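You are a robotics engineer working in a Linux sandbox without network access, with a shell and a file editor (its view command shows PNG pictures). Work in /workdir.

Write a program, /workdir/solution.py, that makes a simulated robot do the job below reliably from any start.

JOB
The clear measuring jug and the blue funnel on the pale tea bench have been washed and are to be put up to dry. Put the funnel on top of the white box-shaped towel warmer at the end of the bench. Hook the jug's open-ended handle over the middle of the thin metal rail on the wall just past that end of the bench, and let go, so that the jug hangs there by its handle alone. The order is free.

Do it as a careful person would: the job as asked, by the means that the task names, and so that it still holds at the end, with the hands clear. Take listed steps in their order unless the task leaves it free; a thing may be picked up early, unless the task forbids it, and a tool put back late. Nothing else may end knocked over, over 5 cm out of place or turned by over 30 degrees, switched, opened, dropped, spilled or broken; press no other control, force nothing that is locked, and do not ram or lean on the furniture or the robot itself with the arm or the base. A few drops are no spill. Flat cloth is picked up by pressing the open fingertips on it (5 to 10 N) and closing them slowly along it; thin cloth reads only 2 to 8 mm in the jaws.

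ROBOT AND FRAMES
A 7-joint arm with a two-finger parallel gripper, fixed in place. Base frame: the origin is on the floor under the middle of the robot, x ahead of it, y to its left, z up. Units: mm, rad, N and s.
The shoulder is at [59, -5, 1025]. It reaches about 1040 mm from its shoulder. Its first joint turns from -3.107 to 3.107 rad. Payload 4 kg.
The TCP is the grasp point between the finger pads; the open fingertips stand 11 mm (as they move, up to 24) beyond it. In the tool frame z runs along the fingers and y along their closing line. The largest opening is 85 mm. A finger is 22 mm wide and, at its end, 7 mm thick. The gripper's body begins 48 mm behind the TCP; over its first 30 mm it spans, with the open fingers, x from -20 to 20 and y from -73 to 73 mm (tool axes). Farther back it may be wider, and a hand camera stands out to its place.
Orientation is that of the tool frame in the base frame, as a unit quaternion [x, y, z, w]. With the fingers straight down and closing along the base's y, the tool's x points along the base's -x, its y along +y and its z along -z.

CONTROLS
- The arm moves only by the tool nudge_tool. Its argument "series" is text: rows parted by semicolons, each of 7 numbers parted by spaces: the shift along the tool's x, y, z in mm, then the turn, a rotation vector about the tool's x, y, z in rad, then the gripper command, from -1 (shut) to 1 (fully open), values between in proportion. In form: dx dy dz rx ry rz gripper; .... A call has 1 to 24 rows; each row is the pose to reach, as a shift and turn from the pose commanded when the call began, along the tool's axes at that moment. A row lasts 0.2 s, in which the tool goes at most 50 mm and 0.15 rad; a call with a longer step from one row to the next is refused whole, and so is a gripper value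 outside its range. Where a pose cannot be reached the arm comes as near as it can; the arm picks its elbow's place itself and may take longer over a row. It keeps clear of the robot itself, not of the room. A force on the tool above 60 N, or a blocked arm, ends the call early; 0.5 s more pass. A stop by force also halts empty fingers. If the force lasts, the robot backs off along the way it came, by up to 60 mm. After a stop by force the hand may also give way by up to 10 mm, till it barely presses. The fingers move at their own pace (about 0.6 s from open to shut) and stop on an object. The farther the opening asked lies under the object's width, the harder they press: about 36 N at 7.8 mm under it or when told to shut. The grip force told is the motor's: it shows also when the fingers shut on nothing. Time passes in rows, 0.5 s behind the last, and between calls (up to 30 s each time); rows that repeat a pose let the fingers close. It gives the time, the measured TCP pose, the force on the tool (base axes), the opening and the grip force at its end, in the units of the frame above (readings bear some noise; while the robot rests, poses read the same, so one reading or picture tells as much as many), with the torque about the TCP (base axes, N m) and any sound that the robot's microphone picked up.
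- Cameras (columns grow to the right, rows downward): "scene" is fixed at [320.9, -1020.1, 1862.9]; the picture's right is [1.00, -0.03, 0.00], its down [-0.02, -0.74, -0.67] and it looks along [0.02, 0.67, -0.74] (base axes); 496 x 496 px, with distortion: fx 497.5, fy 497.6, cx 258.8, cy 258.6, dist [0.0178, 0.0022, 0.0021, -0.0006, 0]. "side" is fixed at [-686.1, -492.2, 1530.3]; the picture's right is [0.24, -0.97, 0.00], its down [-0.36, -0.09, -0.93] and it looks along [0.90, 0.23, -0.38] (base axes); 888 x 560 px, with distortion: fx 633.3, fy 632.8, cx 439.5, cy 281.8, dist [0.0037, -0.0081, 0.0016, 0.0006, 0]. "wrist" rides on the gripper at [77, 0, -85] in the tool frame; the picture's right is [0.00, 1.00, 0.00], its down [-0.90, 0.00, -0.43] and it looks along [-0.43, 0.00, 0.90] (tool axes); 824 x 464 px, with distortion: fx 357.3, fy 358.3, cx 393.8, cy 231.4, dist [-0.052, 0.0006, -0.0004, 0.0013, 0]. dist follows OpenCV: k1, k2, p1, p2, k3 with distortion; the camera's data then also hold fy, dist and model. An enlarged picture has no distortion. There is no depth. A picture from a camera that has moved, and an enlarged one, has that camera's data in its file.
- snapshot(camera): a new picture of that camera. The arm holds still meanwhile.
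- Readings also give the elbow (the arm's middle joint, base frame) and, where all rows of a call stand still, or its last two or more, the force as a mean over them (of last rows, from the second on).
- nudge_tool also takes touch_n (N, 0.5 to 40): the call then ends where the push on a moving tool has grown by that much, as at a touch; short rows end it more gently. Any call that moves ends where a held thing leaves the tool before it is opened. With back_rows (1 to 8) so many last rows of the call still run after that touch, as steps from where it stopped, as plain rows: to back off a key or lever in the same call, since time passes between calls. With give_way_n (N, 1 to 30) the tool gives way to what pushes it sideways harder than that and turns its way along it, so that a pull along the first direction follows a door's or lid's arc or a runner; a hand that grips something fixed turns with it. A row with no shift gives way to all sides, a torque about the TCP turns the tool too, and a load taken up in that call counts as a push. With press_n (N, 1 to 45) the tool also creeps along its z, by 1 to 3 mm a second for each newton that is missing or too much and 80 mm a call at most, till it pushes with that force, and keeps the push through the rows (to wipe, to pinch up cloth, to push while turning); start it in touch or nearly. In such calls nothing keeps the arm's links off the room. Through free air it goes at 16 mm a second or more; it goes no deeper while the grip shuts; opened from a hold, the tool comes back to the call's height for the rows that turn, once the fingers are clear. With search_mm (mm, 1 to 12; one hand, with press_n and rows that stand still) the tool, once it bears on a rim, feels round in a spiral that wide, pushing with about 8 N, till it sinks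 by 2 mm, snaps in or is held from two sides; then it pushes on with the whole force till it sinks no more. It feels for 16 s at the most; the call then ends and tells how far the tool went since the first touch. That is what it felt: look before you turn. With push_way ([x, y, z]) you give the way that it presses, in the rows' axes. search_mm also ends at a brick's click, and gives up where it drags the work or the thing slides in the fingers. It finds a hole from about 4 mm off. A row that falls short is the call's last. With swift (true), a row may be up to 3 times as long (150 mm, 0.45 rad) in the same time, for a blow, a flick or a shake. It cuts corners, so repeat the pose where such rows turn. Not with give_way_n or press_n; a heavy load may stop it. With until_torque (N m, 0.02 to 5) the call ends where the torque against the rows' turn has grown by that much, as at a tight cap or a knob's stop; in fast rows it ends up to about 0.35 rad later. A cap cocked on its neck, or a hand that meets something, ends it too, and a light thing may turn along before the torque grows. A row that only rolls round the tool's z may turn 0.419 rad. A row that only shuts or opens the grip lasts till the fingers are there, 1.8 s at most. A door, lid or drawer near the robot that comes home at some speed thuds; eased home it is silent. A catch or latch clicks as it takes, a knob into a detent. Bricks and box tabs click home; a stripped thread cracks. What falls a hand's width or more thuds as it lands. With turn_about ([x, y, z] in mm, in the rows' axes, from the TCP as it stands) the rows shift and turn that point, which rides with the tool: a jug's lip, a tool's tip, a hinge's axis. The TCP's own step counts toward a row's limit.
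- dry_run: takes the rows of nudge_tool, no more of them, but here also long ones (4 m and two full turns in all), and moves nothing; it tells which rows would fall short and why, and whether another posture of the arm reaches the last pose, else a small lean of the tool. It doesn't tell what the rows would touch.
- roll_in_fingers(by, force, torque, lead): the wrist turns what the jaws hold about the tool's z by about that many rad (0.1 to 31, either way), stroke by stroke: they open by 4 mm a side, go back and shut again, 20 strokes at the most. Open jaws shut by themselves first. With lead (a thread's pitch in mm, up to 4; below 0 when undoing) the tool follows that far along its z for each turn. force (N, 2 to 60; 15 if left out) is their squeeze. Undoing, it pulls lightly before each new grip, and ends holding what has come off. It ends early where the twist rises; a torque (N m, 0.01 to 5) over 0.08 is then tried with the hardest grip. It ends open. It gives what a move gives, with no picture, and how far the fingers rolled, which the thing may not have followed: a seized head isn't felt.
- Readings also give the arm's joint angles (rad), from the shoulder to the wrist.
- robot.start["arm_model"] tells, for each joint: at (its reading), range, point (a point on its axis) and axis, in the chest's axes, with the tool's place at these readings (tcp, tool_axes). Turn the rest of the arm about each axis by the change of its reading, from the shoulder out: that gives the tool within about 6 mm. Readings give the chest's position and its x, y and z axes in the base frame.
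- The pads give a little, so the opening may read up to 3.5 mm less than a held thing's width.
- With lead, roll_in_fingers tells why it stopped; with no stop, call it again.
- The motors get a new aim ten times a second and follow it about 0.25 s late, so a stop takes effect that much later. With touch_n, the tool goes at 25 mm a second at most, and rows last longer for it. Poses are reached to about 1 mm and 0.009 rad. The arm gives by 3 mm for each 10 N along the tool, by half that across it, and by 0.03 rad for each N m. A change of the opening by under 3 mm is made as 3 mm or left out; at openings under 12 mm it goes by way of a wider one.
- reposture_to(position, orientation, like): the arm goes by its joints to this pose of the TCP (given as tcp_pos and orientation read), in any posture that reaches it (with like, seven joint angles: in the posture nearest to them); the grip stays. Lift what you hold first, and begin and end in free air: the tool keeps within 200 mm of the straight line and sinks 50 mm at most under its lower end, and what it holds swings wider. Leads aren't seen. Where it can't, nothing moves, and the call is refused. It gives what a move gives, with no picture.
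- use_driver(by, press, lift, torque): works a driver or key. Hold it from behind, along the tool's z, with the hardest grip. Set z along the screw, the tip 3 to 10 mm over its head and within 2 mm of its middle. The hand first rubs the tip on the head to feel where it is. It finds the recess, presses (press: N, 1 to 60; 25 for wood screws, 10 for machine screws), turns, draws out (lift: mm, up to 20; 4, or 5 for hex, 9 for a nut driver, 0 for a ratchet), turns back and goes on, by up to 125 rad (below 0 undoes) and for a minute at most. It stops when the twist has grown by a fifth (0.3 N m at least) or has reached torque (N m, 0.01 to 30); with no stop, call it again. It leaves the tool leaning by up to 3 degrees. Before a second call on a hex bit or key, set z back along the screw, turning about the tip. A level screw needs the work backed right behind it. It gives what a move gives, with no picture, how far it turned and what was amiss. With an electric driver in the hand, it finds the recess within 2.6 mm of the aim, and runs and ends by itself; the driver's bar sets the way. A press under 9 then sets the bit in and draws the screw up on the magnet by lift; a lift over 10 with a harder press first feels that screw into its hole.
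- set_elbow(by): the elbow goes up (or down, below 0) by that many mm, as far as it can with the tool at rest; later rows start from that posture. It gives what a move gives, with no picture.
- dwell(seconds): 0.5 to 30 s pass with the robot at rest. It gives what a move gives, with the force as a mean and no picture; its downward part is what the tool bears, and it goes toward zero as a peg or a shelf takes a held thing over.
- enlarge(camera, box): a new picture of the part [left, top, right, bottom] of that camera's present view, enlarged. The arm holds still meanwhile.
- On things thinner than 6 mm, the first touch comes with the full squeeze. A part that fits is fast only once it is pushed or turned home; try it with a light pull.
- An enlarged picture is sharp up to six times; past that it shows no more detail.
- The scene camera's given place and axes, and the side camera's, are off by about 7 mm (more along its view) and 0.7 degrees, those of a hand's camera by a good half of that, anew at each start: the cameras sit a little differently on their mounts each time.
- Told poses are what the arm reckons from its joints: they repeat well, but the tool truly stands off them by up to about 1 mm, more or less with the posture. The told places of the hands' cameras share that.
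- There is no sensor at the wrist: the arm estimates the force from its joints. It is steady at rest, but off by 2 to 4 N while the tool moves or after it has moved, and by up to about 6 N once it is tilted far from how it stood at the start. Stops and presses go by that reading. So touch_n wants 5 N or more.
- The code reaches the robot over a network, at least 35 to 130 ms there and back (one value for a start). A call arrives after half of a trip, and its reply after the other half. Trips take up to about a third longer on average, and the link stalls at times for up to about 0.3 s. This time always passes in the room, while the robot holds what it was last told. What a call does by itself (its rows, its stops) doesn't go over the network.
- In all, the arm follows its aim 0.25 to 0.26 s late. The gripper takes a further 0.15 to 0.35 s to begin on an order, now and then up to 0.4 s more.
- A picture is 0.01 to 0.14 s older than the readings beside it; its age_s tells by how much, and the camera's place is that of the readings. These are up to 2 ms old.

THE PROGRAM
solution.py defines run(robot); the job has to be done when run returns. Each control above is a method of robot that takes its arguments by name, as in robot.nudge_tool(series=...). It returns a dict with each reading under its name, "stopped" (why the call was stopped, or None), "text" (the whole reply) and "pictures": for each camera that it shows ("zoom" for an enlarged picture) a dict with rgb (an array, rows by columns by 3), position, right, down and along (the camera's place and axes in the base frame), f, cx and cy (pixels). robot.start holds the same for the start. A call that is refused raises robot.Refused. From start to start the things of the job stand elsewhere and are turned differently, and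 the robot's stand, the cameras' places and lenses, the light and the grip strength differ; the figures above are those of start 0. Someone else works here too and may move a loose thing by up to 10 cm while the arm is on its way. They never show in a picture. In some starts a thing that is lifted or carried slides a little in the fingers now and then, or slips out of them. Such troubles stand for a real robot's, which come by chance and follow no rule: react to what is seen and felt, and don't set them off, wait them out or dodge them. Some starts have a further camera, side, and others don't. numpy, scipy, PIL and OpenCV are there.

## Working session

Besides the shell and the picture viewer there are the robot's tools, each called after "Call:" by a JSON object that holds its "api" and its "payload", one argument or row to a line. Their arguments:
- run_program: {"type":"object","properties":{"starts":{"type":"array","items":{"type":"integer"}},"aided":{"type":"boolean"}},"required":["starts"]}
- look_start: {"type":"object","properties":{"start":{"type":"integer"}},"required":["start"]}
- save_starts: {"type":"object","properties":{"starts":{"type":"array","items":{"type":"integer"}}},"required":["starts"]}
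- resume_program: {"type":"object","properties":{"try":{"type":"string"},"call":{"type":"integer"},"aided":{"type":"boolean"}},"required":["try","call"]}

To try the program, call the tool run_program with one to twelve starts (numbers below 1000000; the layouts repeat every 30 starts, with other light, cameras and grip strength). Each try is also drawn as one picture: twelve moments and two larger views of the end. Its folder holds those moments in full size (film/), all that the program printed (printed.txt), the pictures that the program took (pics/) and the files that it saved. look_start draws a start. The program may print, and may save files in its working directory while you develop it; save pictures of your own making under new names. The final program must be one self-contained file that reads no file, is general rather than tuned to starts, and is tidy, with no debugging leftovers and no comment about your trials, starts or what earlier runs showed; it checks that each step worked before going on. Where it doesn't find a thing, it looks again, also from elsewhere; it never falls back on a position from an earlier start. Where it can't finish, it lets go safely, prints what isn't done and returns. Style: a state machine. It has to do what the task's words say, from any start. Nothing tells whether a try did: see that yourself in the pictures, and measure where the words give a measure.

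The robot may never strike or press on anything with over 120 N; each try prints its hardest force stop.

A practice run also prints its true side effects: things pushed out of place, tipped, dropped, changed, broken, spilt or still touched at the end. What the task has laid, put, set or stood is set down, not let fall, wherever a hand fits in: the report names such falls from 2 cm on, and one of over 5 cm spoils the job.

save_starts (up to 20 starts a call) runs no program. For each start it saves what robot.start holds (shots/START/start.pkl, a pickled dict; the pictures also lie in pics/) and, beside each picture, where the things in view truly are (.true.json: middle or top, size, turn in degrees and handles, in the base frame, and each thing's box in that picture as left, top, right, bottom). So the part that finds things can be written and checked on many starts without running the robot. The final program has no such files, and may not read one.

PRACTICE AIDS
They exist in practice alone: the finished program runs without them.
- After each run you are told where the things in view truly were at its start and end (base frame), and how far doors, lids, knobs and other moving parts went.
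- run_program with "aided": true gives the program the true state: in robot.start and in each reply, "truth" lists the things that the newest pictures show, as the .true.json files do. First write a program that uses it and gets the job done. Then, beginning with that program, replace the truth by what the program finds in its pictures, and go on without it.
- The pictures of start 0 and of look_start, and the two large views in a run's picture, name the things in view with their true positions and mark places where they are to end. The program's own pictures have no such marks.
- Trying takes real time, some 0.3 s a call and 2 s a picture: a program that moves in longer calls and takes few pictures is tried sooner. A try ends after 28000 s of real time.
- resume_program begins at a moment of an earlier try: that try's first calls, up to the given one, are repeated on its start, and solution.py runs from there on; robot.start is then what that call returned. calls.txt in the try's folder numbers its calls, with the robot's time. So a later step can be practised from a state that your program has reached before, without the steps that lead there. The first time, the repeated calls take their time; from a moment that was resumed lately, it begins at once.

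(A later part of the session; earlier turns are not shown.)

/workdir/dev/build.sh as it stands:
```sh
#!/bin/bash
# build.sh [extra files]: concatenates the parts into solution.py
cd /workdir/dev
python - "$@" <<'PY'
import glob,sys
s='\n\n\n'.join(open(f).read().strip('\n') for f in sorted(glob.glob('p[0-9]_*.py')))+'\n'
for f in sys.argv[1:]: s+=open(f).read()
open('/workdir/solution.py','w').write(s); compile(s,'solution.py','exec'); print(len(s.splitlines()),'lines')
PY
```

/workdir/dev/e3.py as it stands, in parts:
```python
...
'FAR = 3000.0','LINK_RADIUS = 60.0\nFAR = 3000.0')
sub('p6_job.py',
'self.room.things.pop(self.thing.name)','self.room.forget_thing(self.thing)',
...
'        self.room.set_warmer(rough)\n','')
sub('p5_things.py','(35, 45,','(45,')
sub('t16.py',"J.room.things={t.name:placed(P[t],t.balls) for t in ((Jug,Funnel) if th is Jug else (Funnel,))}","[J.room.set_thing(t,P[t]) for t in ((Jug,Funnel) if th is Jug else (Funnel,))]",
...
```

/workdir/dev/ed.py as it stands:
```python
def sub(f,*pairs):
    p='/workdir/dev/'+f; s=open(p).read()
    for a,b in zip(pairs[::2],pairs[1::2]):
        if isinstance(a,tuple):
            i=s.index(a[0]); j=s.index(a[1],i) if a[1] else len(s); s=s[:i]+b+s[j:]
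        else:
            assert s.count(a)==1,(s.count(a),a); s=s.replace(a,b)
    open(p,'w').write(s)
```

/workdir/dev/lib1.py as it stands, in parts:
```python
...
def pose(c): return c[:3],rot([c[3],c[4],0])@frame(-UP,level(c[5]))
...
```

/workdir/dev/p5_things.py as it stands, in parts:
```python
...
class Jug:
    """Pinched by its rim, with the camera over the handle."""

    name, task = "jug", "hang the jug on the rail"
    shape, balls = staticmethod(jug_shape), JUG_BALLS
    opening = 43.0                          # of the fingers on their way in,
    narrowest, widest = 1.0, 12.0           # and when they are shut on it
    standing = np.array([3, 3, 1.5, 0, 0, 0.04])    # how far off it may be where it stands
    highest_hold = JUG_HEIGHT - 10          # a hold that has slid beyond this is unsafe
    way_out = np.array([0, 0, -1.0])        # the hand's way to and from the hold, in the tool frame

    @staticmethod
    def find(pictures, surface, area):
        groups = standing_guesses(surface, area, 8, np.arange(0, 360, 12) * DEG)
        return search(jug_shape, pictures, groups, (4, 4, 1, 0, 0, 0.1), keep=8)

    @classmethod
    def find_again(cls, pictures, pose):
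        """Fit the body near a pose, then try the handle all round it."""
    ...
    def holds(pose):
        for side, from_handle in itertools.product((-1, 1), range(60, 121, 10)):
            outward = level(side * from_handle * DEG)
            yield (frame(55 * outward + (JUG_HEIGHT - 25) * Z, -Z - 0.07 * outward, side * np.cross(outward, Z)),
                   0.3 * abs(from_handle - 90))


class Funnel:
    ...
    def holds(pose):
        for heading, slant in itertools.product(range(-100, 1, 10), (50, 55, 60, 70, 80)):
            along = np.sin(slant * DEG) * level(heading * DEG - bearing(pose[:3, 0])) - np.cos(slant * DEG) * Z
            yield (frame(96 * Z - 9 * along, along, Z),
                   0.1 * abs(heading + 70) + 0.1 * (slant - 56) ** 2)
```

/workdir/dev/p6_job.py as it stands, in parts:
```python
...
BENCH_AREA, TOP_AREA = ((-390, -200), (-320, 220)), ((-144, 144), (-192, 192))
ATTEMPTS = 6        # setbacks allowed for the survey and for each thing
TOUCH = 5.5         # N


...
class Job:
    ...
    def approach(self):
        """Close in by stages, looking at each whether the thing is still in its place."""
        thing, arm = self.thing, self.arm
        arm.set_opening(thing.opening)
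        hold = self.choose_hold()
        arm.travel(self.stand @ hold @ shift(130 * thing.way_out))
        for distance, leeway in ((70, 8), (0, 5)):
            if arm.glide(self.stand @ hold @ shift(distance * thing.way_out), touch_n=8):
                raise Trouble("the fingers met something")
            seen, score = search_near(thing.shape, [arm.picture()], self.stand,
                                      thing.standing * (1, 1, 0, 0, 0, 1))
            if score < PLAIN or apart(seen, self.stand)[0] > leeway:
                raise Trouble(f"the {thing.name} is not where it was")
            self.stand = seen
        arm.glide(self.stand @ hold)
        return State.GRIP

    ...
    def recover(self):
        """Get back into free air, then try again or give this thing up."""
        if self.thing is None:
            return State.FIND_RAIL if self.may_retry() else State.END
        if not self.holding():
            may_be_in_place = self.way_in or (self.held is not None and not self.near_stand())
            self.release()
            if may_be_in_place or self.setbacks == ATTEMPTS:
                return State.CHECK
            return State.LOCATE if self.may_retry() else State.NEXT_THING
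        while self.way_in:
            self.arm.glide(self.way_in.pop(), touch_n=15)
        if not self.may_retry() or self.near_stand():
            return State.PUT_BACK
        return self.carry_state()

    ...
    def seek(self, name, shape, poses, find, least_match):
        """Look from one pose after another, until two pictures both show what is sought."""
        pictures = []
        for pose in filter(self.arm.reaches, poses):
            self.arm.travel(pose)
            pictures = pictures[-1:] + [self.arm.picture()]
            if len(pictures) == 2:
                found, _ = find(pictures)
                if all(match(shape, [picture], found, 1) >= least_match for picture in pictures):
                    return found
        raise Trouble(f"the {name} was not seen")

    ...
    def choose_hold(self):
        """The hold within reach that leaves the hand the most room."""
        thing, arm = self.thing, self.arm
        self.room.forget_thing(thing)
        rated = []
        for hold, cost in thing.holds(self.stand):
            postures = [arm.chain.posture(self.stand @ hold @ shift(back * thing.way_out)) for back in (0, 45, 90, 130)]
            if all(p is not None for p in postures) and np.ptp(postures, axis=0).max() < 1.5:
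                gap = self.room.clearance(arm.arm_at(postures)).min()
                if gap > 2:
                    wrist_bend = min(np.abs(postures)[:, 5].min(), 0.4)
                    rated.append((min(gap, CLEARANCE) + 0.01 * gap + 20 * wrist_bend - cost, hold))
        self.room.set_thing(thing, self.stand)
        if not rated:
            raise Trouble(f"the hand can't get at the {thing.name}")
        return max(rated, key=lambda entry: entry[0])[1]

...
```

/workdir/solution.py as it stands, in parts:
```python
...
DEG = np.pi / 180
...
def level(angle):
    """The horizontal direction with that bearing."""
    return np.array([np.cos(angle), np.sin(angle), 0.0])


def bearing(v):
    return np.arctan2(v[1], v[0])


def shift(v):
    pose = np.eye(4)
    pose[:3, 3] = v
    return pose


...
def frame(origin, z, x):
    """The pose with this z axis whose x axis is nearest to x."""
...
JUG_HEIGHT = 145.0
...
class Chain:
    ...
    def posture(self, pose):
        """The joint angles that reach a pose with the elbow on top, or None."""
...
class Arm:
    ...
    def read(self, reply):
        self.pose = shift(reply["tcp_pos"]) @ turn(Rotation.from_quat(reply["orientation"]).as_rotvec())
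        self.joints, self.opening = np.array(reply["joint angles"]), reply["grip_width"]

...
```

```bash
cd /workdir/dev && grep -E "STATE|FIT|PIC|TROUBLE" ../runs/021_start33/dbg.txt | sed 's/  */ /g' | cut -c1-200 | head -60
```

```text
STATE find_rail 0
 PIC 0 ('jug', [203.0, -426.0, 872.0], 51.0, 0) ('nel', [260.0, -676.0, 862.0], 20.0, 0)
 PIC 1 ('jug', [203.0, -426.0, 872.0], 51.0, 0) ('nel', [260.0, -676.0, 862.0], 20.0, 0)
 FIT find_rail bar_shape search 0.37/0.49 [ 626.2 0. 1074.4] yaw -0.3 lean 0.0 in tool [ -7.6 1.4 245.5] 0.5s
 FIT find_rail bar_shape search_near 0.38/0.49 [ 626.1 0. 1074.3] yaw -0.3 lean 0.0 in tool [ -7.7 1.4 245.5] 0.4s
 FIT find_rail rail_shape search 0.27/0.36 [ 626.6 151. 1074.8] yaw -0.4 lean 0.0 in tool [ -7.1 -149.6 246.2] err [2.6 1. 0.8] 0.3s
 PIC 2 ('jug', [203.0, -426.0, 872.0], 51.0, 0) ('nel', [260.0, -676.0, 862.0], 20.0, 0)
 PIC 3 ('jug', [203.0, -426.0, 872.0], 51.0, 0) ('nel', [260.0, -676.0, 862.0], 20.0, 0)
 FIT find_rail bar_shape search_near 0.55/0.46 [ 625.2 151. 1076.8] yaw -0.3 lean 0.0 in tool [-38.8 -0.8 155.8] 0.5s
 FIT find_rail rail_shape search 0.34/0.43 [ 625.8 151.2 1074.3] yaw -0.2 lean 0.0 in tool [-40.6 -0.9 157.7] err [1.8 1.2 0.3] 0.3s
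STATE find_warmer 19.5
 PIC 4 ('jug', [203.0, -426.0, 872.0], 51.0, 0) ('nel', [260.0, -676.0, 862.0], 20.0, 0)
 PIC 5 ('jug', [203.0, -426.0, 872.0], 51.0, 0) ('nel', [260.0, -676.0, 862.0], 20.0, 0)
 FIT find_warmer warmer_shape search 0.64/0.63 [ 491.8 -560.7 1142.7] yaw -0.2 lean 0.0 in tool [ 0.3 -112.4 337.2] err [-0.2 -0.7 2.7] 1.3s
 PIC 6 ('jug', [203.0, -426.0, 872.0], 51.0, 0) ('nel', [260.0, -676.0, 862.0], 20.0, 0)
 PIC 7 ('jug', [203.0, -426.0, 872.0], 51.0, 0) ('nel', [260.0, -676.0, 862.0], 20.0, 0)
 FIT find_warmer warmer_shape search_near 0.49/0.57 [ 492. -560.6 1142.2] yaw -0.1 lean 0.0 in tool [-78.9 -0. 240.4] err [ 0. -0.6 2.2] 1.1s
STATE next_thing 44.9
STATE locate 44.9
 PIC 8 ('jug', [203.0, -426.0, 872.0], 51.0, 0) ('nel', [260.0, -676.0, 862.0], 20.0, 0)
 PIC 9 ('jug', [203.0, -426.0, 872.0], 51.0, 0) ('nel', [260.0, -676.0, 862.0], 20.0, 0)
 FIT locate jug_shape search 0.70/0.52 [ 195.4 -438.3 801.3] yaw 51.0 lean 0.0 in tool [-187.8 -36.4 318.7] handle err [ 1.4 1.8 -1.3] 1.7s
 FIT locate funnel_shape search 0.66/0.80 [ 251.6 -679.1 802.6] yaw -0.1 lean 0.0 in tool [-39.8 82.6 477.1] centre err [-1. -0.3 -3.1] 0.1s
 PIC 10 ('jug', [203.0, -426.0, 872.0], 51.0, 0) ('nel', [260.0, -676.0, 862.0], 20.0, 0)
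 PIC 11 ('jug', [200.0, -520.0, 872.0], 51.0, 0) ('nel', [260.0, -676.0, 862.0], 20.0, 0)
 FIT locate jug_shape search_near 0.68/0.05 [ 194. -437.7 800.1] yaw 51.1 lean 0.0 in tool [-97.9 1. 226.4] handle err [-74. -57.1 -0.1] 1.1s
 FIT locate jug_shape search 0.68/0.05 [ 194. -437.7 800.1] yaw 51.1 lean 0.0 in tool [-97.9 1. 226.4] handle err [-74. -57.1 -0.1] 0.2s
 PIC 12 ('jug', [200.0, -520.0, 872.0], 51.0, 0) ('nel', [260.0, -676.0, 862.0], 20.0, 0)
 FIT locate jug_shape search_near 0.08/0.07 [ 187.5 -449.2 809.8] yaw 50.8 lean 0.0 in tool [-82.9 11.7 228.1] handle err [-60.7 -54.8 -9.8] 0.8s
 FIT locate jug_shape search 0.14/0.08 [ 186.9 -450.5 810. ] yaw -139.1 lean 0.0 in tool [-82.1 12.8 228.5] handle err [-137.5 47.6 -10. ] 0.2s
 PIC 13 ('jug', [200.0, -520.0, 872.0], 51.0, 0) ('nel', [260.0, -676.0, 862.0], 20.0, 0)
 FIT locate jug_shape search_near 0.07/0.07 [ 186.8 -435.3 805.5] yaw 50.4 lean 0.0 in tool [-97.8 -0.6 218.9] handle err [-70.5 -63.9 -5.5] 1.0s
 FIT locate jug_shape search 0.15/0.06 [ 186.9 -434.3 805.7] yaw -59.1 lean 0.0 in tool [-97.8 -1.7 218.6] handle err [-40.8 42.9 -5.7] 0.2s
 PIC 14 ('jug', [200.0, -520.0, 872.0], 51.0, 0) ('nel', [260.0, -676.0, 862.0], 20.0, 0)
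 FIT locate jug_shape search_near 0.06/0.09 [ 195.1 -418.1 801.8] yaw 55.8 lean 0.0 in tool [-140.1 -17.2 284.9] handle err [-95.6 -68.7 -1.8] 0.8s
 FIT locate jug_shape search 0.14/0.05 [ 191.2 -418.3 800.8] yaw -50.0 lean 0.0 in tool [-142.8 -15.4 282.6] handle err [-25.1 20.3 -0.8] 0.2s
 PIC 15 ('jug', [200.0, -520.0, 872.0], 51.0, 0) ('nel', [260.0, -676.0, 862.0], 20.0, 0)
 FIT locate jug_shape search_near 0.06/0.11 [ 196.8 -449.2 803.6] yaw 58.4 lean 0.0 in tool [-142.6 3.2 339.1] handle err [-73.1 -50.8 -3.6] 0.8s
 FIT locate jug_shape search 0.04/0.19 [ 197.5 -449.8 805.4] yaw -59.9 lean 0.0 in tool [-140.7 2.8 338.6] handle err [-60.1 42.1 -5.4] 0.2s
 PIC 16 ('jug', [200.0, -520.0, 872.0], 51.0, 0) ('nel', [260.0, -676.0, 862.0], 20.0, 0)
 FIT locate jug_shape search_near 0.09/0.08 [ 197. -451.1 804.5] yaw 51.7 lean 0.0 in tool [-155.6 9.4 362.5] handle err [-66. -46.6 -4.5] 0.8s
 FIT locate jug_shape search 0.19/0.07 [ 196.9 -451.5 805. ] yaw -59.3 lean 0.0 in tool [-155.1 9.7 362.4] handle err [-60.8 43.2 -5. ] 0.2s
TROUBLE locate the jug was not seen
STATE recover 96.8
STATE locate 100.4
 PIC 17 ('jug', [200.0, -520.0, 872.0], 51.0, 0) ('nel', [260.0, -676.0, 862.0], 20.0, 0)
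 PIC 18 ('jug', [200.0, -520.0, 872.0], 51.0, 0) ('nel', [260.0, -676.0, 862.0], 20.0, 0)
 FIT locate jug_shape search 0.45/0.43 [ 191.7 -532.5 802.1] yaw 51.0 lean 0.0 in tool [-140.9 30.2 368.4] handle err [ 1.3 0.7 -2.1] 1.7s
 FIT locate funnel_shape search 0.66/0.78 [ 251.3 -679.3 803.2] yaw -0.1 lean 0.0 in tool [-38.6 83.6 477. ] centre err [-0.7 -0.1 -3.7] 0.2s
 PIC 19 ('jug', [200.0, -520.0, 872.0], 51.0, 0) ('nel', [260.0, -676.0, 862.0], 20.0, 0)
 PIC 20 ('jug', [200.0, -520.0, 872.0], 51.0, 0) ('nel', [260.0, -676.0, 862.0], 20.0, 0)
 FIT locate jug_shape search_near 0.60/0.52 [ 190.8 -532.2 799.9] yaw 50.9 lean 0.0 in tool [-99.2 1.8 226.9] handle err [1.5 0.1 0.1] 1.2s
 FIT locate jug_shape search 0.63/0.48 [ 190.6 -532.5 799.3] yaw 51.0 lean 0.0 in tool [-99.7 2.2 227.4] handle err [1.9 0. 0.7] 0.2s
STATE approach 131.5
 PIC 21 ('jug', [200.0, -520.0, 872.0], 51.0, 0) ('nel', [260.0, -676.0, 862.0], 20.0, 0)
 FIT approach jug_shape search_near 0.45 [ 191. -529. 799.3] yaw 50.8 lean 0.0 in tool [ 1.5 44.9 192.8] handle err [-1. -1.6 0.7] 0.7s
 PIC 22 ('jug', [200.0, -520.0, 872.0], 51.0, 0) ('nel', [260.0, -676.0, 862.0], 20.0, 0)
 FIT approach jug_shape search_near 0.34 [ 190.5 -530. 799.3] yaw 51.0 lean 0.0 in tool [ -2. 45.9 123.7] handle err [-0. -1.7 0.7] 0.7s
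STATE grip 147.7
 PIC 23 ('jug', [200.0, -520.0, 873.0], 52.0, 0) ('nel', [260.0, -676.0, 862.0], 20.0, 0)
```

View /workdir/runs/021_start33/film.png

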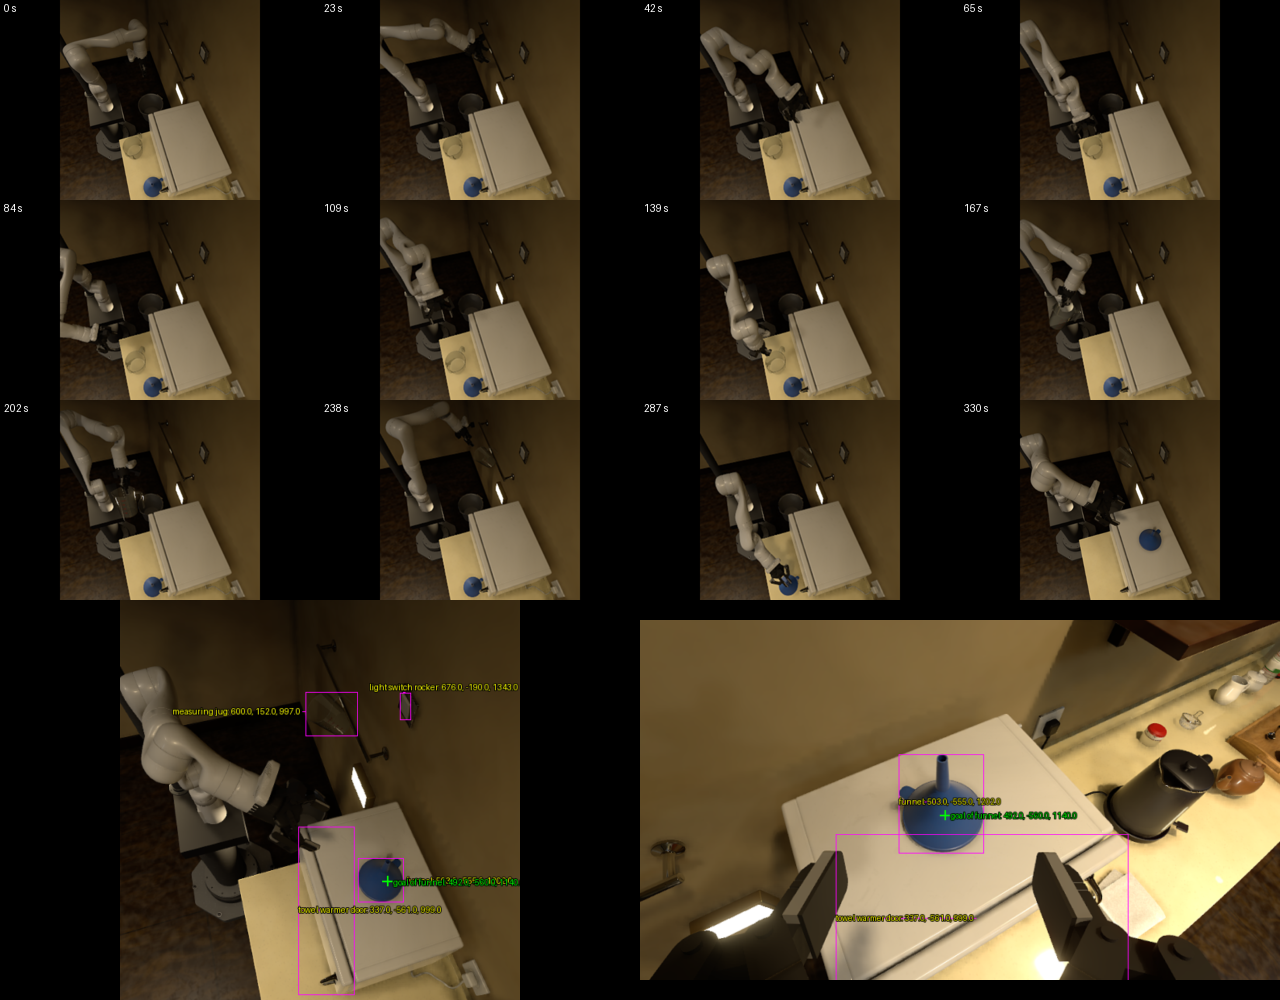

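```bash
cd /workdir/dev && python - <<'EOF'
from ed import sub
sub('p6_job.py',
'''        for pose in filter(self.arm.reaches, poses):
''','''        for pose in itertools.islice(filter(self.arm.reaches, poses), LOOKS):
''',
'''ATTEMPTS = 6        # setbacks allowed for the survey and for each thing
TOUCH = 5.5         # N
''','''LOOKS = 4           # pictures taken in one search, at most
ATTEMPTS = 6        # setbacks allowed for the survey and for each thing
TOUCH = 5.5         # N: tells that a lowered thing has come to rest
BUMP = 8.0          # N: ends a move that should meet nothing
''')
s=open('p6_job.py').read().replace('touch_n=8)','touch_n=BUMP)').replace('touch_n=15)','touch_n=2 * BUMP)'); open('p6_job.py','w').write(s)
sub('p6_job.py',
'''            postures = [arm.chain.posture(self.stand @ hold @ shift(back * thing.way_out)) for back in (0, 45, 90, 130)]
''','''            postures = [arm.chain.posture(self.stand @ hold @ shift(back * thing.way_out))
                        for back in (0, 45, 90, 130)]
''')
sub('p5_things.py',
'''    opening = 43.0                          # of the fingers on their way in,
    narrowest, widest = 1.0, 12.0           # and when they are shut on it
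    standing = np.array([3, 3, 1.5, 0, 0, 0.04])    # how far off it may be where it stands
    highest_hold = JUG_HEIGHT - 10          # a hold that has slid beyond this is unsafe
    way_out = np.array([0, 0, -1.0])        # the hand's way to and from the hold, in the tool frame
''','''    opening = 43.0                                  # of the fingers on their way in,
    narrowest, widest = 1.0, 12.0                   # and when they are shut on it
    standing = np.array([3, 3, 1.5, 0, 0, 0.04])    # how far off it may be where it stands
    highest_hold = JUG_HEIGHT - 10                  # a hold that has slid beyond this is unsafe
    way_out = np.array([0, 0, -1.0])                # the hand's way from the hold, in the tool frame
''',
'''            yield (frame(55 * outward + (JUG_HEIGHT - 25) * Z, -Z - 0.07 * outward, side * np.cross(outward, Z)),
                   0.3 * abs(from_handle - 90))
''','''            wall, down_wall = 55 * outward + (JUG_HEIGHT - 25) * Z, -Z - 0.07 * outward
            yield frame(wall, down_wall, side * np.cross(outward, Z)), 0.3 * abs(from_handle - 90)
''',
'''            along = np.sin(slant * DEG) * level(heading * DEG - bearing(pose[:3, 0])) - np.cos(slant * DEG) * Z
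            yield (frame(96 * Z - 9 * along, along, Z),
                   0.1 * abs(heading + 70) + 0.1 * (slant - 56) ** 2)
''','''            ahead = level(heading * DEG - bearing(pose[:3, 0]))
            along = np.sin(slant * DEG) * ahead - np.cos(slant * DEG) * Z
            yield frame(96 * Z - 9 * along, along, Z), 0.1 * abs(heading + 70) + 0.1 * (slant - 56) ** 2
''')
EOF
./build.sh && awk 'length>108 {print FNR": "length}' ../solution.py; python -m pyflakes ../solution.py 2>&1 | head; grep -nE "open\(|truth|pickle|start[0-9 ]+[0-9]|trial|debug" ../solution.py; grep -n "touch_n" ../solution.py
```

```text
1182 lines
695: 109
833: 109
1129: 110
python3.13: No module named pyflakes
928:            if arm.glide(self.stand @ hold @ shift(distance * thing.way_out), touch_n=BUMP):
969:            if arm.glide(self.tool_for(self.on_rail(tilt, JUG_SLOT, height)), touch_n=BUMP):
976:        arm.glide(swing @ arm.pose, step=5, touch_n=BUMP)
1016:            self.arm.glide(self.way_in.pop(), touch_n=2 * BUMP)
1148:        self.arm.glide(self.tool_for(upright), touch_n=BUMP)
1159:            if not arm.glide(shift(-(before + 16) * Z) @ arm.pose, step=2, touch_n=TOUCH):
```

Call:
{"api": "run_program", "payload": {
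  "starts": [100,101,102,103,104,105,106,107,108,109,110,111]
}}

```text
start 100: the program ran to its end; ended at 239 s after 104 calls; force stops 0; side effects: none; picture: runs/022_start100/film.png
truly, at the start (base frame, mm): funnel middle [166.0, -673.0, 862.0], turned 168.0 degrees; towel warmer top top [492.0, -560.0, 1140.0], turned -90.0 degrees; measuring jug middle [184.0, -466.0, 872.0], turned -118.0 degrees; cloth rail bar top [624.0, 150.0, 1083.0], turned -90.0 degrees; light switch rocker middle [676.0, -190.0, 1343.0], turned to 7.0 degrees (shut -7.0, open 7.0)
truly, at the end (base frame, mm): funnel middle [479.0, -554.0, 1202.0], turned 172.0 degrees; towel warmer top top [492.0, -560.0, 1140.0], turned -90.0 degrees; measuring jug middle [600.0, 152.0, 997.0], turned 4.0 degrees; cloth rail bar top [624.0, 150.0, 1083.0], turned -90.0 degrees; towel warmer door middle [337.0, -561.0, 999.0], turned to 0.0 degrees (shut 0.0, open 110.0); light switch rocker middle [676.0, -190.0, 1343.0], turned to 7.0 degrees (shut -7.0, open 7.0)
truly, parts that move: light switch rocker turns from -7 (shut) to 7 (open) degrees: 7 at the start, 7 to 7 on the way, 7 at the end; towel warmer door turns from 0 (shut) to 110 (open) degrees: 0 at the start, 0 to 0 on the way, 0 at the end; towel warmer switch turns from -7 (shut) to 7 (open) degrees: -7 at the start, -7 to -7 on the way, -7 at the end; towel chest top drawer slides from 0 (shut) to 370 (open) mm: 0 at the start, 0 to 0 on the way, 0 at the end
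Done: hang the jug on the rail.
Done: put the funnel on the towel warmer.

start 101: the program ran to its end; ended at 264 s after 107 calls; force stops 0; side effects: none; picture: runs/022_start101/film.png
truly, at the start (base frame, mm): funnel middle [160.0, -739.0, 862.0], turned 123.0 degrees; towel warmer top top [442.0, -610.0, 1140.0], turned -90.0 degrees; measuring jug middle [153.0, -508.0, 872.0], turned 83.0 degrees; cloth rail bar top [574.0, 100.0, 1083.0], turned -90.0 degrees; light switch rocker middle [626.0, -240.0, 1343.0], turned to 7.0 degrees (shut -7.0, open 7.0)
truly, at the end (base frame, mm): funnel middle [434.0, -603.0, 1202.0], turned 135.0 degrees; towel warmer top top [442.0, -610.0, 1140.0], turned -90.0 degrees; measuring jug middle [550.0, 101.0, 997.0], turned 0.0 degrees; cloth rail bar top [574.0, 100.0, 1083.0], turned -90.0 degrees; towel warmer door middle [287.0, -611.0, 999.0], turned to 0.0 degrees (shut 0.0, open 110.0); light switch rocker middle [626.0, -240.0, 1343.0], turned to 7.0 degrees (shut -7.0, open 7.0)
truly, parts that move: light switch rocker turns from -7 (shut) to 7 (open) degrees: 7 at the start, 7 to 7 on the way, 7 at the end; towel warmer door turns from 0 (shut) to 110 (open) degrees: 0 at the start, 0 to 0 on the way, 0 at the end; towel warmer switch turns from -7 (shut) to 7 (open) degrees: -7 at the start, -7 to -7 on the way, -7 at the end; towel chest top drawer slides from 0 (shut) to 370 (open) mm: 0 at the start, 0 to 0 on the way, 0 at the end
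Done: hang the jug on the rail.
Done: put the funnel on the towel warmer.

start 102: the program ran to its end; ended at 273 s after 124 calls; force stops 0; side effects: none; picture: runs/022_start102/film.png
truly, at the start (base frame, mm): funnel middle [262.0, -733.0, 862.0], turned -98.0 degrees; towel warmer top top [492.0, -560.0, 1140.0], turned -90.0 degrees; measuring jug middle [244.0, -502.0, 872.0], turned -95.0 degrees; cloth rail bar top [624.0, 150.0, 1083.0], turned -90.0 degrees; light switch rocker middle [676.0, -190.0, 1343.0], turned to 7.0 degrees (shut -7.0, open 7.0)
truly, at the end (base frame, mm): funnel middle [486.0, -568.0, 1202.0], turned -124.0 degrees; towel warmer top top [492.0, -560.0, 1140.0], turned -90.0 degrees; measuring jug middle [600.0, 152.0, 997.0], turned 1.0 degrees; cloth rail bar top [624.0, 150.0, 1083.0], turned -90.0 degrees; towel warmer door middle [337.0, -561.0, 999.0], turned to 0.0 degrees (shut 0.0, open 110.0); light switch rocker middle [676.0, -190.0, 1343.0], turned to 7.0 degrees (shut -7.0, open 7.0)
truly, parts that move: light switch rocker turns from -7 (shut) to 7 (open) degrees: 7 at the start, 7 to 7 on the way, 7 at the end; towel warmer door turns from 0 (shut) to 110 (open) degrees: 0 at the start, 0 to 0 on the way, 0 at the end; towel warmer switch turns from -7 (shut) to 7 (open) degrees: -7 at the start, -7 to -7 on the way, -7 at the end; towel chest top drawer slides from 0 (shut) to 370 (open) mm: 0 at the start, 0 to 0 on the way, 0 at the end; kettle lid turns from 0 (shut) to 82 (open) degrees: -0 at the start, -0 to -0 on the way, -0 at the end
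LIFT: the funnel has slid in the fingers
Done: hang the jug on the rail.
Done: put the funnel on the towel warmer.

start 103: the program ran to its end; ended at 222 s after 100 calls; force stops 0; side effects: none; picture: runs/022_start103/film.png
truly, at the start (base frame, mm): funnel middle [149.0, -710.0, 862.0], turned -85.0 degrees; towel warmer top top [442.0, -560.0, 1140.0], turned -90.0 degrees; measuring jug middle [120.0, -509.0, 872.0], turned -105.0 degrees; cloth rail bar top [574.0, 150.0, 1083.0], turned -90.0 degrees; light switch rocker middle [626.0, -190.0, 1343.0], turned to 7.0 degrees (shut -7.0, open 7.0)
truly, at the end (base frame, mm): funnel middle [444.0, -568.0, 1202.0], turned -70.0 degrees; towel warmer top top [442.0, -560.0, 1140.0], turned -90.0 degrees; measuring jug middle [550.0, 150.0, 997.0], turned 1.0 degrees; cloth rail bar top [574.0, 150.0, 1083.0], turned -90.0 degrees; towel warmer door middle [287.0, -561.0, 999.0], turned to 0.0 degrees (shut 0.0, open 110.0); light switch rocker middle [626.0, -190.0, 1343.0], turned to 7.0 degrees (shut -7.0, open 7.0)
truly, parts that move: light switch rocker turns from -7 (shut) to 7 (open) degrees: 7 at the start, 7 to 7 on the way, 7 at the end; towel warmer door turns from 0 (shut) to 110 (open) degrees: 0 at the start, 0 to 0 on the way, 0 at the end; towel warmer switch turns from -7 (shut) to 7 (open) degrees: -7 at the start, -7 to -7 on the way, -7 at the end; towel chest top drawer slides from 0 (shut) to 370 (open) mm: 0 at the start, 0 to 0 on the way, 0 at the end
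Done: hang the jug on the rail.
Done: put the funnel on the towel warmer.

start 104: the program ran to its end; ended at 224 s after 98 calls; force stops 0; side effects: none; picture: runs/022_start104/film.png
truly, at the start (base frame, mm): funnel middle [268.0, -670.0, 862.0], turned -138.0 degrees; towel warmer top top [542.0, -560.0, 1140.0], turned -90.0 degrees; measuring jug middle [233.0, -408.0, 872.0], turned -10.0 degrees; cloth rail bar top [674.0, 150.0, 1083.0], turned -90.0 degrees; light switch rocker middle [726.0, -190.0, 1343.0], turned to 7.0 degrees (shut -7.0, open 7.0)
truly, at the end (base frame, mm): funnel middle [537.0, -567.0, 1202.0], turned -118.0 degrees; towel warmer top top [542.0, -560.0, 1140.0], turned -90.0 degrees; measuring jug middle [650.0, 151.0, 997.0], turned 0.0 degrees; cloth rail bar top [674.0, 150.0, 1083.0], turned -90.0 degrees; towel warmer door middle [387.0, -561.0, 999.0], turned to 0.0 degrees (shut 0.0, open 110.0); light switch rocker middle [726.0, -190.0, 1343.0], turned to 7.0 degrees (shut -7.0, open 7.0)
truly, parts that move: light switch rocker turns from -7 (shut) to 7 (open) degrees: 7 at the start, 7 to 7 on the way, 7 at the end; towel warmer door turns from 0 (shut) to 110 (open) degrees: 0 at the start, 0 to 0 on the way, 0 at the end; towel warmer switch turns from -7 (shut) to 7 (open) degrees: -7 at the start, -7 to -7 on the way, -7 at the end; towel chest top drawer slides from 0 (shut) to 370 (open) mm: 0 at the start, 0 to 0 on the way, 0 at the end
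Done: hang the jug on the rail.
Done: put the funnel on the towel warmer.

start 105: the program ran to its end; ended at 213 s after 97 calls; force stops 0; side effects: none; picture: runs/022_start105/film.png
truly, at the start (base frame, mm): funnel middle [206.0, -688.0, 862.0], turned -66.0 degrees; towel warmer top top [442.0, -510.0, 1140.0], turned -90.0 degrees; measuring jug middle [121.0, -449.0, 872.0], turned -174.0 degrees; cloth rail bar top [574.0, 200.0, 1083.0], turned -90.0 degrees; light switch rocker middle [626.0, -140.0, 1343.0], turned to 7.0 degrees (shut -7.0, open 7.0)
truly, at the end (base frame, mm): funnel middle [451.0, -548.0, 1202.0], turned -99.0 degrees; towel warmer top top [442.0, -510.0, 1140.0], turned -90.0 degrees; measuring jug middle [550.0, 201.0, 997.0], turned 0.0 degrees; cloth rail bar top [574.0, 200.0, 1083.0], turned -90.0 degrees; towel warmer door middle [287.0, -511.0, 999.0], turned to 0.0 degrees (shut 0.0, open 110.0); light switch rocker middle [626.0, -140.0, 1343.0], turned to 7.0 degrees (shut -7.0, open 7.0)
truly, parts that move: light switch rocker turns from -7 (shut) to 7 (open) degrees: 7 at the start, 7 to 7 on the way, 7 at the end; towel warmer door turns from 0 (shut) to 110 (open) degrees: 0 at the start, 0 to 0 on the way, 0 at the end; towel warmer switch turns from -7 (shut) to 7 (open) degrees: -7 at the start, -7 to -7 on the way, -7 at the end; towel chest top drawer slides from 0 (shut) to 370 (open) mm: 0 at the start, 0 to 0 on the way, 0 at the end; kettle lid turns from 0 (shut) to 82 (open) degrees: -0 at the start, -0 to -0 on the way, -0 at the end
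CARRY_TO_WARMER: the held thing left the tool; the commanded pose is now the measured one
Done: hang the jug on the rail.
Done: put the funnel on the towel warmer.

start 106: the program ran to its end; ended at 257 s after 104 calls; force stops 0; side effects: none; picture: runs/022_start106/film.png
truly, at the start (base frame, mm): funnel middle [215.0, -711.0, 862.0], turned -78.0 degrees; towel warmer top top [542.0, -610.0, 1140.0], turned -90.0 degrees; measuring jug middle [270.0, -449.0, 872.0], turned -69.0 degrees; cloth rail bar top [674.0, 100.0, 1083.0], turned -90.0 degrees
truly, at the end (base frame, mm): funnel middle [541.0, -617.0, 1202.0], turned -67.0 degrees; towel warmer top top [542.0, -610.0, 1140.0], turned -90.0 degrees; measuring jug middle [650.0, 102.0, 997.0], turned 0.0 degrees; cloth rail bar top [674.0, 100.0, 1083.0], turned -90.0 degrees; towel warmer door middle [387.0, -611.0, 999.0], turned to 0.0 degrees (shut 0.0, open 110.0); light switch rocker middle [726.0, -240.0, 1343.0], turned to 7.0 degrees (shut -7.0, open 7.0)
truly, parts that move: light switch rocker turns from -7 (shut) to 7 (open) degrees: 7 at the start, 7 to 7 on the way, 7 at the end; towel warmer door turns from 0 (shut) to 110 (open) degrees: 0 at the start, 0 to 0 on the way, 0 at the end; towel warmer switch turns from -7 (shut) to 7 (open) degrees: -7 at the start, -7 to -7 on the way, -7 at the end; towel chest top drawer slides from 0 (shut) to 370 (open) mm: 0 at the start, 0 to 0 on the way, 0 at the end
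Done: hang the jug on the rail.
Done: put the funnel on the towel warmer.

start 107: the program ran to its end; ended at 238 s after 100 calls; force stops 0; side effects: none; picture: runs/022_start107/film.png
truly, at the start (base frame, mm): funnel middle [209.0, -626.0, 862.0], turned -180.0 degrees; towel warmer top top [492.0, -560.0, 1140.0], turned -90.0 degrees; measuring jug middle [202.0, -455.0, 872.0], turned -166.0 degrees; cloth rail bar top [624.0, 150.0, 1083.0], turned -90.0 degrees; light switch rocker middle [676.0, -190.0, 1343.0], turned to 7.0 degrees (shut -7.0, open 7.0)
truly, at the end (base frame, mm): funnel middle [481.0, -561.0, 1202.0], turned -172.0 degrees; towel warmer top top [492.0, -560.0, 1140.0], turned -90.0 degrees; measuring jug middle [600.0, 150.0, 997.0], turned 0.0 degrees; cloth rail bar top [624.0, 150.0, 1083.0], turned -90.0 degrees; towel warmer door middle [337.0, -561.0, 999.0], turned to 0.0 degrees (shut 0.0, open 110.0); light switch rocker middle [676.0, -190.0, 1343.0], turned to 7.0 degrees (shut -7.0, open 7.0)
truly, parts that move: light switch rocker turns from -7 (shut) to 7 (open) degrees: 7 at the start, 7 to 7 on the way, 7 at the end; towel warmer door turns from 0 (shut) to 110 (open) degrees: 0 at the start, 0 to 0 on the way, 0 at the end; towel warmer switch turns from -7 (shut) to 7 (open) degrees: -7 at the start, -7 to -7 on the way, -7 at the end; towel chest top drawer slides from 0 (shut) to 370 (open) mm: 0 at the start, 0 to 0 on the way, 0 at the end
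Done: hang the jug on the rail.
Done: put the funnel on the towel warmer.

start 108: the program ran to its end; ended at 262 s after 115 calls; force stops 0; side effects: none; picture: runs/022_start108/film.png
truly, at the start (base frame, mm): funnel middle [191.0, -724.0, 862.0], turned 48.0 degrees; towel warmer top top [442.0, -560.0, 1140.0], turned -90.0 degrees; measuring jug middle [165.0, -497.0, 872.0], turned -54.0 degrees; cloth rail bar top [574.0, 150.0, 1083.0], turned -90.0 degrees; light switch rocker middle [626.0, -190.0, 1343.0], turned to 7.0 degrees (shut -7.0, open 7.0)
truly, at the end (base frame, mm): funnel middle [443.0, -595.0, 1202.0], turned 8.0 degrees; towel warmer top top [442.0, -560.0, 1140.0], turned -90.0 degrees; measuring jug middle [550.0, 150.0, 997.0], turned -1.0 degrees; cloth rail bar top [574.0, 150.0, 1083.0], turned -90.0 degrees; towel warmer door middle [287.0, -561.0, 999.0], turned to 0.0 degrees (shut 0.0, open 110.0); light switch rocker middle [626.0, -190.0, 1343.0], turned to 7.0 degrees (shut -7.0, open 7.0)
truly, parts that move: light switch rocker turns from -7 (shut) to 7 (open) degrees: 7 at the start, 7 to 7 on the way, 7 at the end; towel warmer door turns from 0 (shut) to 110 (open) degrees: 0 at the start, 0 to 0 on the way, 0 at the end; towel warmer switch turns from -7 (shut) to 7 (open) degrees: -7 at the start, -7 to -7 on the way, -7 at the end; towel chest top drawer slides from 0 (shut) to 370 (open) mm: 0 at the start, 0 to 0 on the way, 0 at the end
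LOCATE: the jug was not seen
CARRY_TO_WARMER: the held thing left the tool; the commanded pose is now the measured one
Done: hang the jug on the rail.
Done: put the funnel on the towel warmer.

start 109: the program ran to its end; ended at 247 s after 105 calls; force stops 0; side effects: none; picture: runs/022_start109/film.png
truly, at the start (base frame, mm): funnel middle [143.0, -685.0, 862.0], turned -72.0 degrees; towel warmer top top [442.0, -510.0, 1140.0], turned -90.0 degrees; measuring jug middle [149.0, -419.0, 872.0], turned -125.0 degrees; cloth rail bar top [574.0, 200.0, 1083.0], turned -90.0 degrees; light switch rocker middle [626.0, -140.0, 1343.0], turned to 7.0 degrees (shut -7.0, open 7.0)
truly, at the end (base frame, mm): funnel middle [446.0, -518.0, 1202.0], turned -63.0 degrees; towel warmer top top [442.0, -510.0, 1140.0], turned -90.0 degrees; measuring jug middle [550.0, 202.0, 997.0], turned 7.0 degrees; cloth rail bar top [574.0, 200.0, 1083.0], turned -90.0 degrees; towel warmer door middle [287.0, -511.0, 999.0], turned to 0.0 degrees (shut 0.0, open 110.0); light switch rocker middle [626.0, -140.0, 1343.0], turned to 7.0 degrees (shut -7.0, open 7.0)
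truly, parts that move: light switch rocker turns from -7 (shut) to 7 (open) degrees: 7 at the start, 7 to 7 on the way, 7 at the end; towel warmer door turns from 0 (shut) to 110 (open) degrees: 0 at the start, 0 to 0 on the way, 0 at the end; towel warmer switch turns from -7 (shut) to 7 (open) degrees: -7 at the start, -7 to -7 on the way, -7 at the end; towel chest top drawer slides from 0 (shut) to 370 (open) mm: 0 at the start, 0 to 0 on the way, 0 at the end
Done: hang the jug on the rail.
Done: put the funnel on the towel warmer.

start 110: the program ran to its end; ended at 241 s after 104 calls; force stops 0; side effects: none; picture: runs/022_start110/film.png
truly, at the start (base frame, mm): funnel middle [200.0, -726.0, 862.0], turned 90.0 degrees; towel warmer top top [492.0, -560.0, 1140.0], turned -90.0 degrees; measuring jug middle [191.0, -577.0, 872.0], turned -176.0 degrees; cloth rail bar top [624.0, 150.0, 1083.0], turned -90.0 degrees; light switch rocker middle [676.0, -190.0, 1343.0], turned to 7.0 degrees (shut -7.0, open 7.0)
truly, at the end (base frame, mm): funnel middle [467.0, -625.0, 1202.0], turned 106.0 degrees; towel warmer top top [492.0, -560.0, 1140.0], turned -90.0 degrees; measuring jug middle [600.0, 151.0, 997.0], turned 0.0 degrees; cloth rail bar top [624.0, 150.0, 1083.0], turned -90.0 degrees; light switch rocker middle [676.0, -190.0, 1343.0], turned to 7.0 degrees (shut -7.0, open 7.0); towel warmer door middle [337.0, -561.0, 999.0], turned to 0.0 degrees (shut 0.0, open 110.0)
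truly, parts that move: light switch rocker turns from -7 (shut) to 7 (open) degrees: 7 at the start, 7 to 7 on the way, 7 at the end; towel warmer door turns from 0 (shut) to 110 (open) degrees: 0 at the start, 0 to 0 on the way, 0 at the end; towel warmer switch turns from -7 (shut) to 7 (open) degrees: -7 at the start, -7 to -7 on the way, -7 at the end; towel chest top drawer slides from 0 (shut) to 370 (open) mm: 0 at the start, 0 to 0 on the way, 0 at the end
Done: hang the jug on the rail.
Done: put the funnel on the towel warmer.

start 111: the program ran to its end; ended at 215 s after 97 calls; force stops 0; side effects: none; picture: runs/022_start111/film.png
truly, at the start (base frame, mm): funnel middle [193.0, -634.0, 862.0], turned 172.0 degrees; towel warmer top top [442.0, -560.0, 1140.0], turned -90.0 degrees; measuring jug middle [108.0, -412.0, 872.0], turned -87.0 degrees; cloth rail bar top [574.0, 150.0, 1083.0], turned -90.0 degrees; light switch rocker middle [626.0, -190.0, 1343.0], turned to 7.0 degrees (shut -7.0, open 7.0)
truly, at the end (base frame, mm): funnel middle [430.0, -559.0, 1202.0], turned 176.0 degrees; towel warmer top top [442.0, -560.0, 1140.0], turned -90.0 degrees; measuring jug middle [550.0, 150.0, 997.0], turned -1.0 degrees; cloth rail bar top [574.0, 150.0, 1083.0], turned -90.0 degrees; towel warmer door middle [287.0, -561.0, 999.0], turned to 0.0 degrees (shut 0.0, open 110.0); light switch rocker middle [626.0, -190.0, 1343.0], turned to 7.0 degrees (shut -7.0, open 7.0)
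truly, parts that move: light switch rocker turns from -7 (shut) to 7 (open) degrees: 7 at the start, 7 to 7 on the way, 7 at the end; towel warmer door turns from 0 (shut) to 110 (open) degrees: 0 at the start, 0 to 0 on the way, 0 at the end; towel warmer switch turns from -7 (shut) to 7 (open) degrees: -7 at the start, -7 to -7 on the way, -7 at the end; towel chest top drawer slides from 0 (shut) to 370 (open) mm: 0 at the start, 0 to 0 on the way, 0 at the end
Done: hang the jug on the rail.
Done: put the funnel on the towel warmer.
```

```bash
cd /workdir/runs && ls 022_start105 022_start105/film && tail -22 022_start105/calls.txt | cut -c1-330; echo; tail -20 022_start108/calls.txt | cut -c1-330; echo; grep -n -B14 -A6 "TROUBLE carry_to_warmer" 018_start5/dbg.txt | cut -c1-220
```

```text
022_start105:
calls.txt
film
film.png
pics
printed.txt
solution.py

022_start105/film:
00_0s.png
01_17s.png
02_37s.png
03_48s.png
04_62s.png
05_89s.png
06_102s.png
07_128s.png
08_144s.png
09_165s.png
10_197s.png
11_213s.png
75 167.8 s nudge_tool
76 170.7 s reposture_to
77 174.2 s reposture_to
78 177.2 s nudge_tool
79 177.2 s enlarge
80 181.2 s nudge_tool
81 181.2 s enlarge
82 182.7 s nudge_tool
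83 184.4 s nudge_tool
84 186.2 s nudge_tool
85 187.5 s nudge_tool
86 188.9 s nudge_tool
87 191.5 s reposture_to
88 197.2 s reposture_to
89 198.9 s nudge_tool
90 201.5 s nudge_tool
91 203.1 s nudge_tool
92 206.2 s reposture_to
93 206.2 s enlarge
94 209.6 s reposture_to
95 212.9 s reposture_to
96 212.9 s enlarge

95 227.3 s nudge_tool
96 227.4 s enlarge
97 231.3 s nudge_tool
98 231.4 s enlarge
99 232.7 s nudge_tool
100 234.4 s nudge_tool
101 236.0 s nudge_tool
102 237.4 s nudge_tool
103 238.6 s nudge_tool
104 241.7 s reposture_to
105 244.6 s reposture_to
106 246.7 s reposture_to
107 248.5 s nudge_tool
108 251.1 s nudge_tool
109 252.8 s nudge_tool
110 255.8 s reposture_to
111 255.9 s enlarge
112 259.1 s reposture_to
113 262.2 s reposture_to
114 262.3 s enlarge

125-STATE lift 185.2
126-    nudge 186.9 [201.0, -774.8, 944.4] [-1.58, 0.82, -0.09, 1.33, -1.03, 0.37, 1.37] w 17.5 F [-0.3, -1.6, -0.5]  
127-    PIC 31 ('jug', [600.0, 102.0, 997.0], 1.0, 38) ('nel', [206.0, -770.0, 901.0], 83.0, 2)
128-  FUNNEL in tool [-34.3  -6.4  26.9] tilt 2 w 17.5 [836.0, 967.0]
129-    nudge 188.3 [191.9, -773.8, 988.0] [-1.53, 0.76, 0.03, 1.29, -0.99, 0.48, 1.26] w 17.5 F [0.1, -1.9, -0.5]  
130-    PIC 32 ('jug', [600.0, 102.0, 997.0], 1.0, 38) ('nel', [197.0, -770.0, 945.0], 83.0, 2)
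131-  FUNNEL in tool [-33.3  -6.   27.2] tilt 2 w 17.5 [879.0, 1010.0]
132-    nudge 189.6 [183.5, -774.2, 1020.1] [-1.52, 0.72, 0.09, 1.25, -0.94, 0.56, 1.18] w 17.5 F [0.1, -2.8, -1.5]  
133-    PIC 33 ('jug', [600.0, 102.0, 997.0], 1.0, 38) ('nel', [188.0, -770.0, 977.0], 83.0, 2)
134-  FUNNEL in tool [-34.   -5.6  27. ] tilt 2 w 17.5 [911.0, 1042.0]
135-STATE carry_to_warmer 189.6
136-    repos 193.8 [171.2, -761.4, 1309.5] [-1.41, 0.38, 0.09, 1.28, -0.77, 0.21, 1.15] w 17.5 F [0.8, -3.0, -0.3]  dq 0.03
137-    repos 196.1 [388.0, -693.7, 1306.0] [-1.18, 0.44, 0.05, 1.01, -0.4, 0.62, 0.59] w 17.5 F [0.0, -1.3, 0.1]  dq 0.01
138-    repos 198.2 [476.0, -620.5, 1296.8] [-1.0, 0.49, 0.01, 0.8, -0.1, 0.93, 0.14] w 0.0 F [1.0, -0.7, 0.6] the held thing left the tool; the commanded pose is now the measured o dq 0.13
139:TROUBLE carry_to_warmer the held thing left the tool; the commanded pose is now the measured one
140-STATE recover 198.2
141-    nudge 200.1 [473.4, -622.6, 1297.3] [-1.01, 0.49, 0.02, 0.8, -0.1, 0.93, 0.15] w 45.1 F [-0.4, -1.2, 0.4]  
142-    nudge 202.7 [444.8, -582.2, 1395.6] [-1.01, 0.49, 0.03, 0.45, -0.1, 1.28, 0.12] w 45.1 F [0.5, -1.5, -0.5]  
143-STATE locate 202.7
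144-    nudge 204.5 [444.8, -582.1, 1395.6] [-1.01, 0.49, 0.03, 0.45, -0.1, 1.28, 0.12] w 85.0 F [0.4, -1.0, -0.5]  
145-    repos 207.8 [192.6, -443.9, 1250.6] [-1.1, -0.05, 0.05, 1.44, 0.2, 1.17, -0.34] w 85.0 F [-0.2, -1.0, 1.6]  dq 0.06
```

```bash
cd /workdir/runs && for d in $(grep -l "left the tool\|not in the fingers" */printed.txt */dbg.txt 2>/dev/null | xargs -n1 dirname | sort -u); do echo "== $d"; if [ -f $d/dbg.txt ]; then grep -B2 -E "^ .*left the tool" $d/dbg.txt | grep -v PIC | sed 's/  */ /g; s/\[[-0-9., ]*\] w/w/' | cut -c1-130 | head -12; else grep -E "left the tool|not in the fingers" $d/printed.txt | cut -c1-120; fi; done; ls | sed 's/_start.*//' | uniq -c | tr '\n' ' '
```

```text
== 005_start0
stopped in row 1: the held thing left the tool; the commanded pose is now the measured one
go [ 156.6 -469.9  965. ] -> [ 156.1 -470.2  962.2] rot err 0.014 stopped in row 3: the held thing left the tool; the co
== 012_start4
 FUNNEL in tool [-46.9 -7.6 58.7] tilt 1 w 14.8 [888.0, 1015.0]
STATE carry_to_warmer 226.2
 repos 229.9 [217.0, -632.2, 1281.9] w 0.0 F [2.3, 1.5, -0.4] the held thing left the tool; the commanded pose is now the measured
== 013_start25
 FUNNEL in tool [-59.3 -5.6 36.5] tilt 3 w 15.1 [887.0, 1021.0]
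STATE carry_to_warmer 177.7
 repos 180.2 [233.1, -709.2, 1191.0] w 0.0 F [0.8, 0.8, 3.9] the held thing left the tool; the commanded pose is now the measured 
== 014_start4
222.7 900.4 17.6 4.6 None | 223.9 912.6 17.6 4.3 None | 225.1 955.2 15.1 0.1 stopped in row 4: the held thing left the t
== 015_start26
229.9 902.7 17.6 3.1 None | 231.1 914.4 17.6 2.8 None | 232.8 979.9 16.5 0.1 stopped in row 7: the held thing left the t
== 018_start5
 repos 193.8 [171.2, -761.4, 1309.5] w 17.5 F [0.8, -3.0, -0.3] dq 0.03
 repos 196.1 [388.0, -693.7, 1306.0] w 17.5 F [0.0, -1.3, 0.1] dq 0.01
 repos 198.2 [476.0, -620.5, 1296.8] w 0.0 F [1.0, -0.7, 0.6] the held thing left the tool; the commanded pose is now the measured
== 022_start105
CARRY_TO_WARMER: the held thing left the tool; the commanded pose is now the measured one
== 022_start108
CARRY_TO_WARMER: the held thing left the tool; the commanded pose is now the measured one
      1 003       1 004       1 005       1 006       1 007       8 008       1 009       1 010       6 011      10 012      12 013       1 014       1 015      10 016       7 017       2 018       1 019       1 020       7 021      12 022 
```

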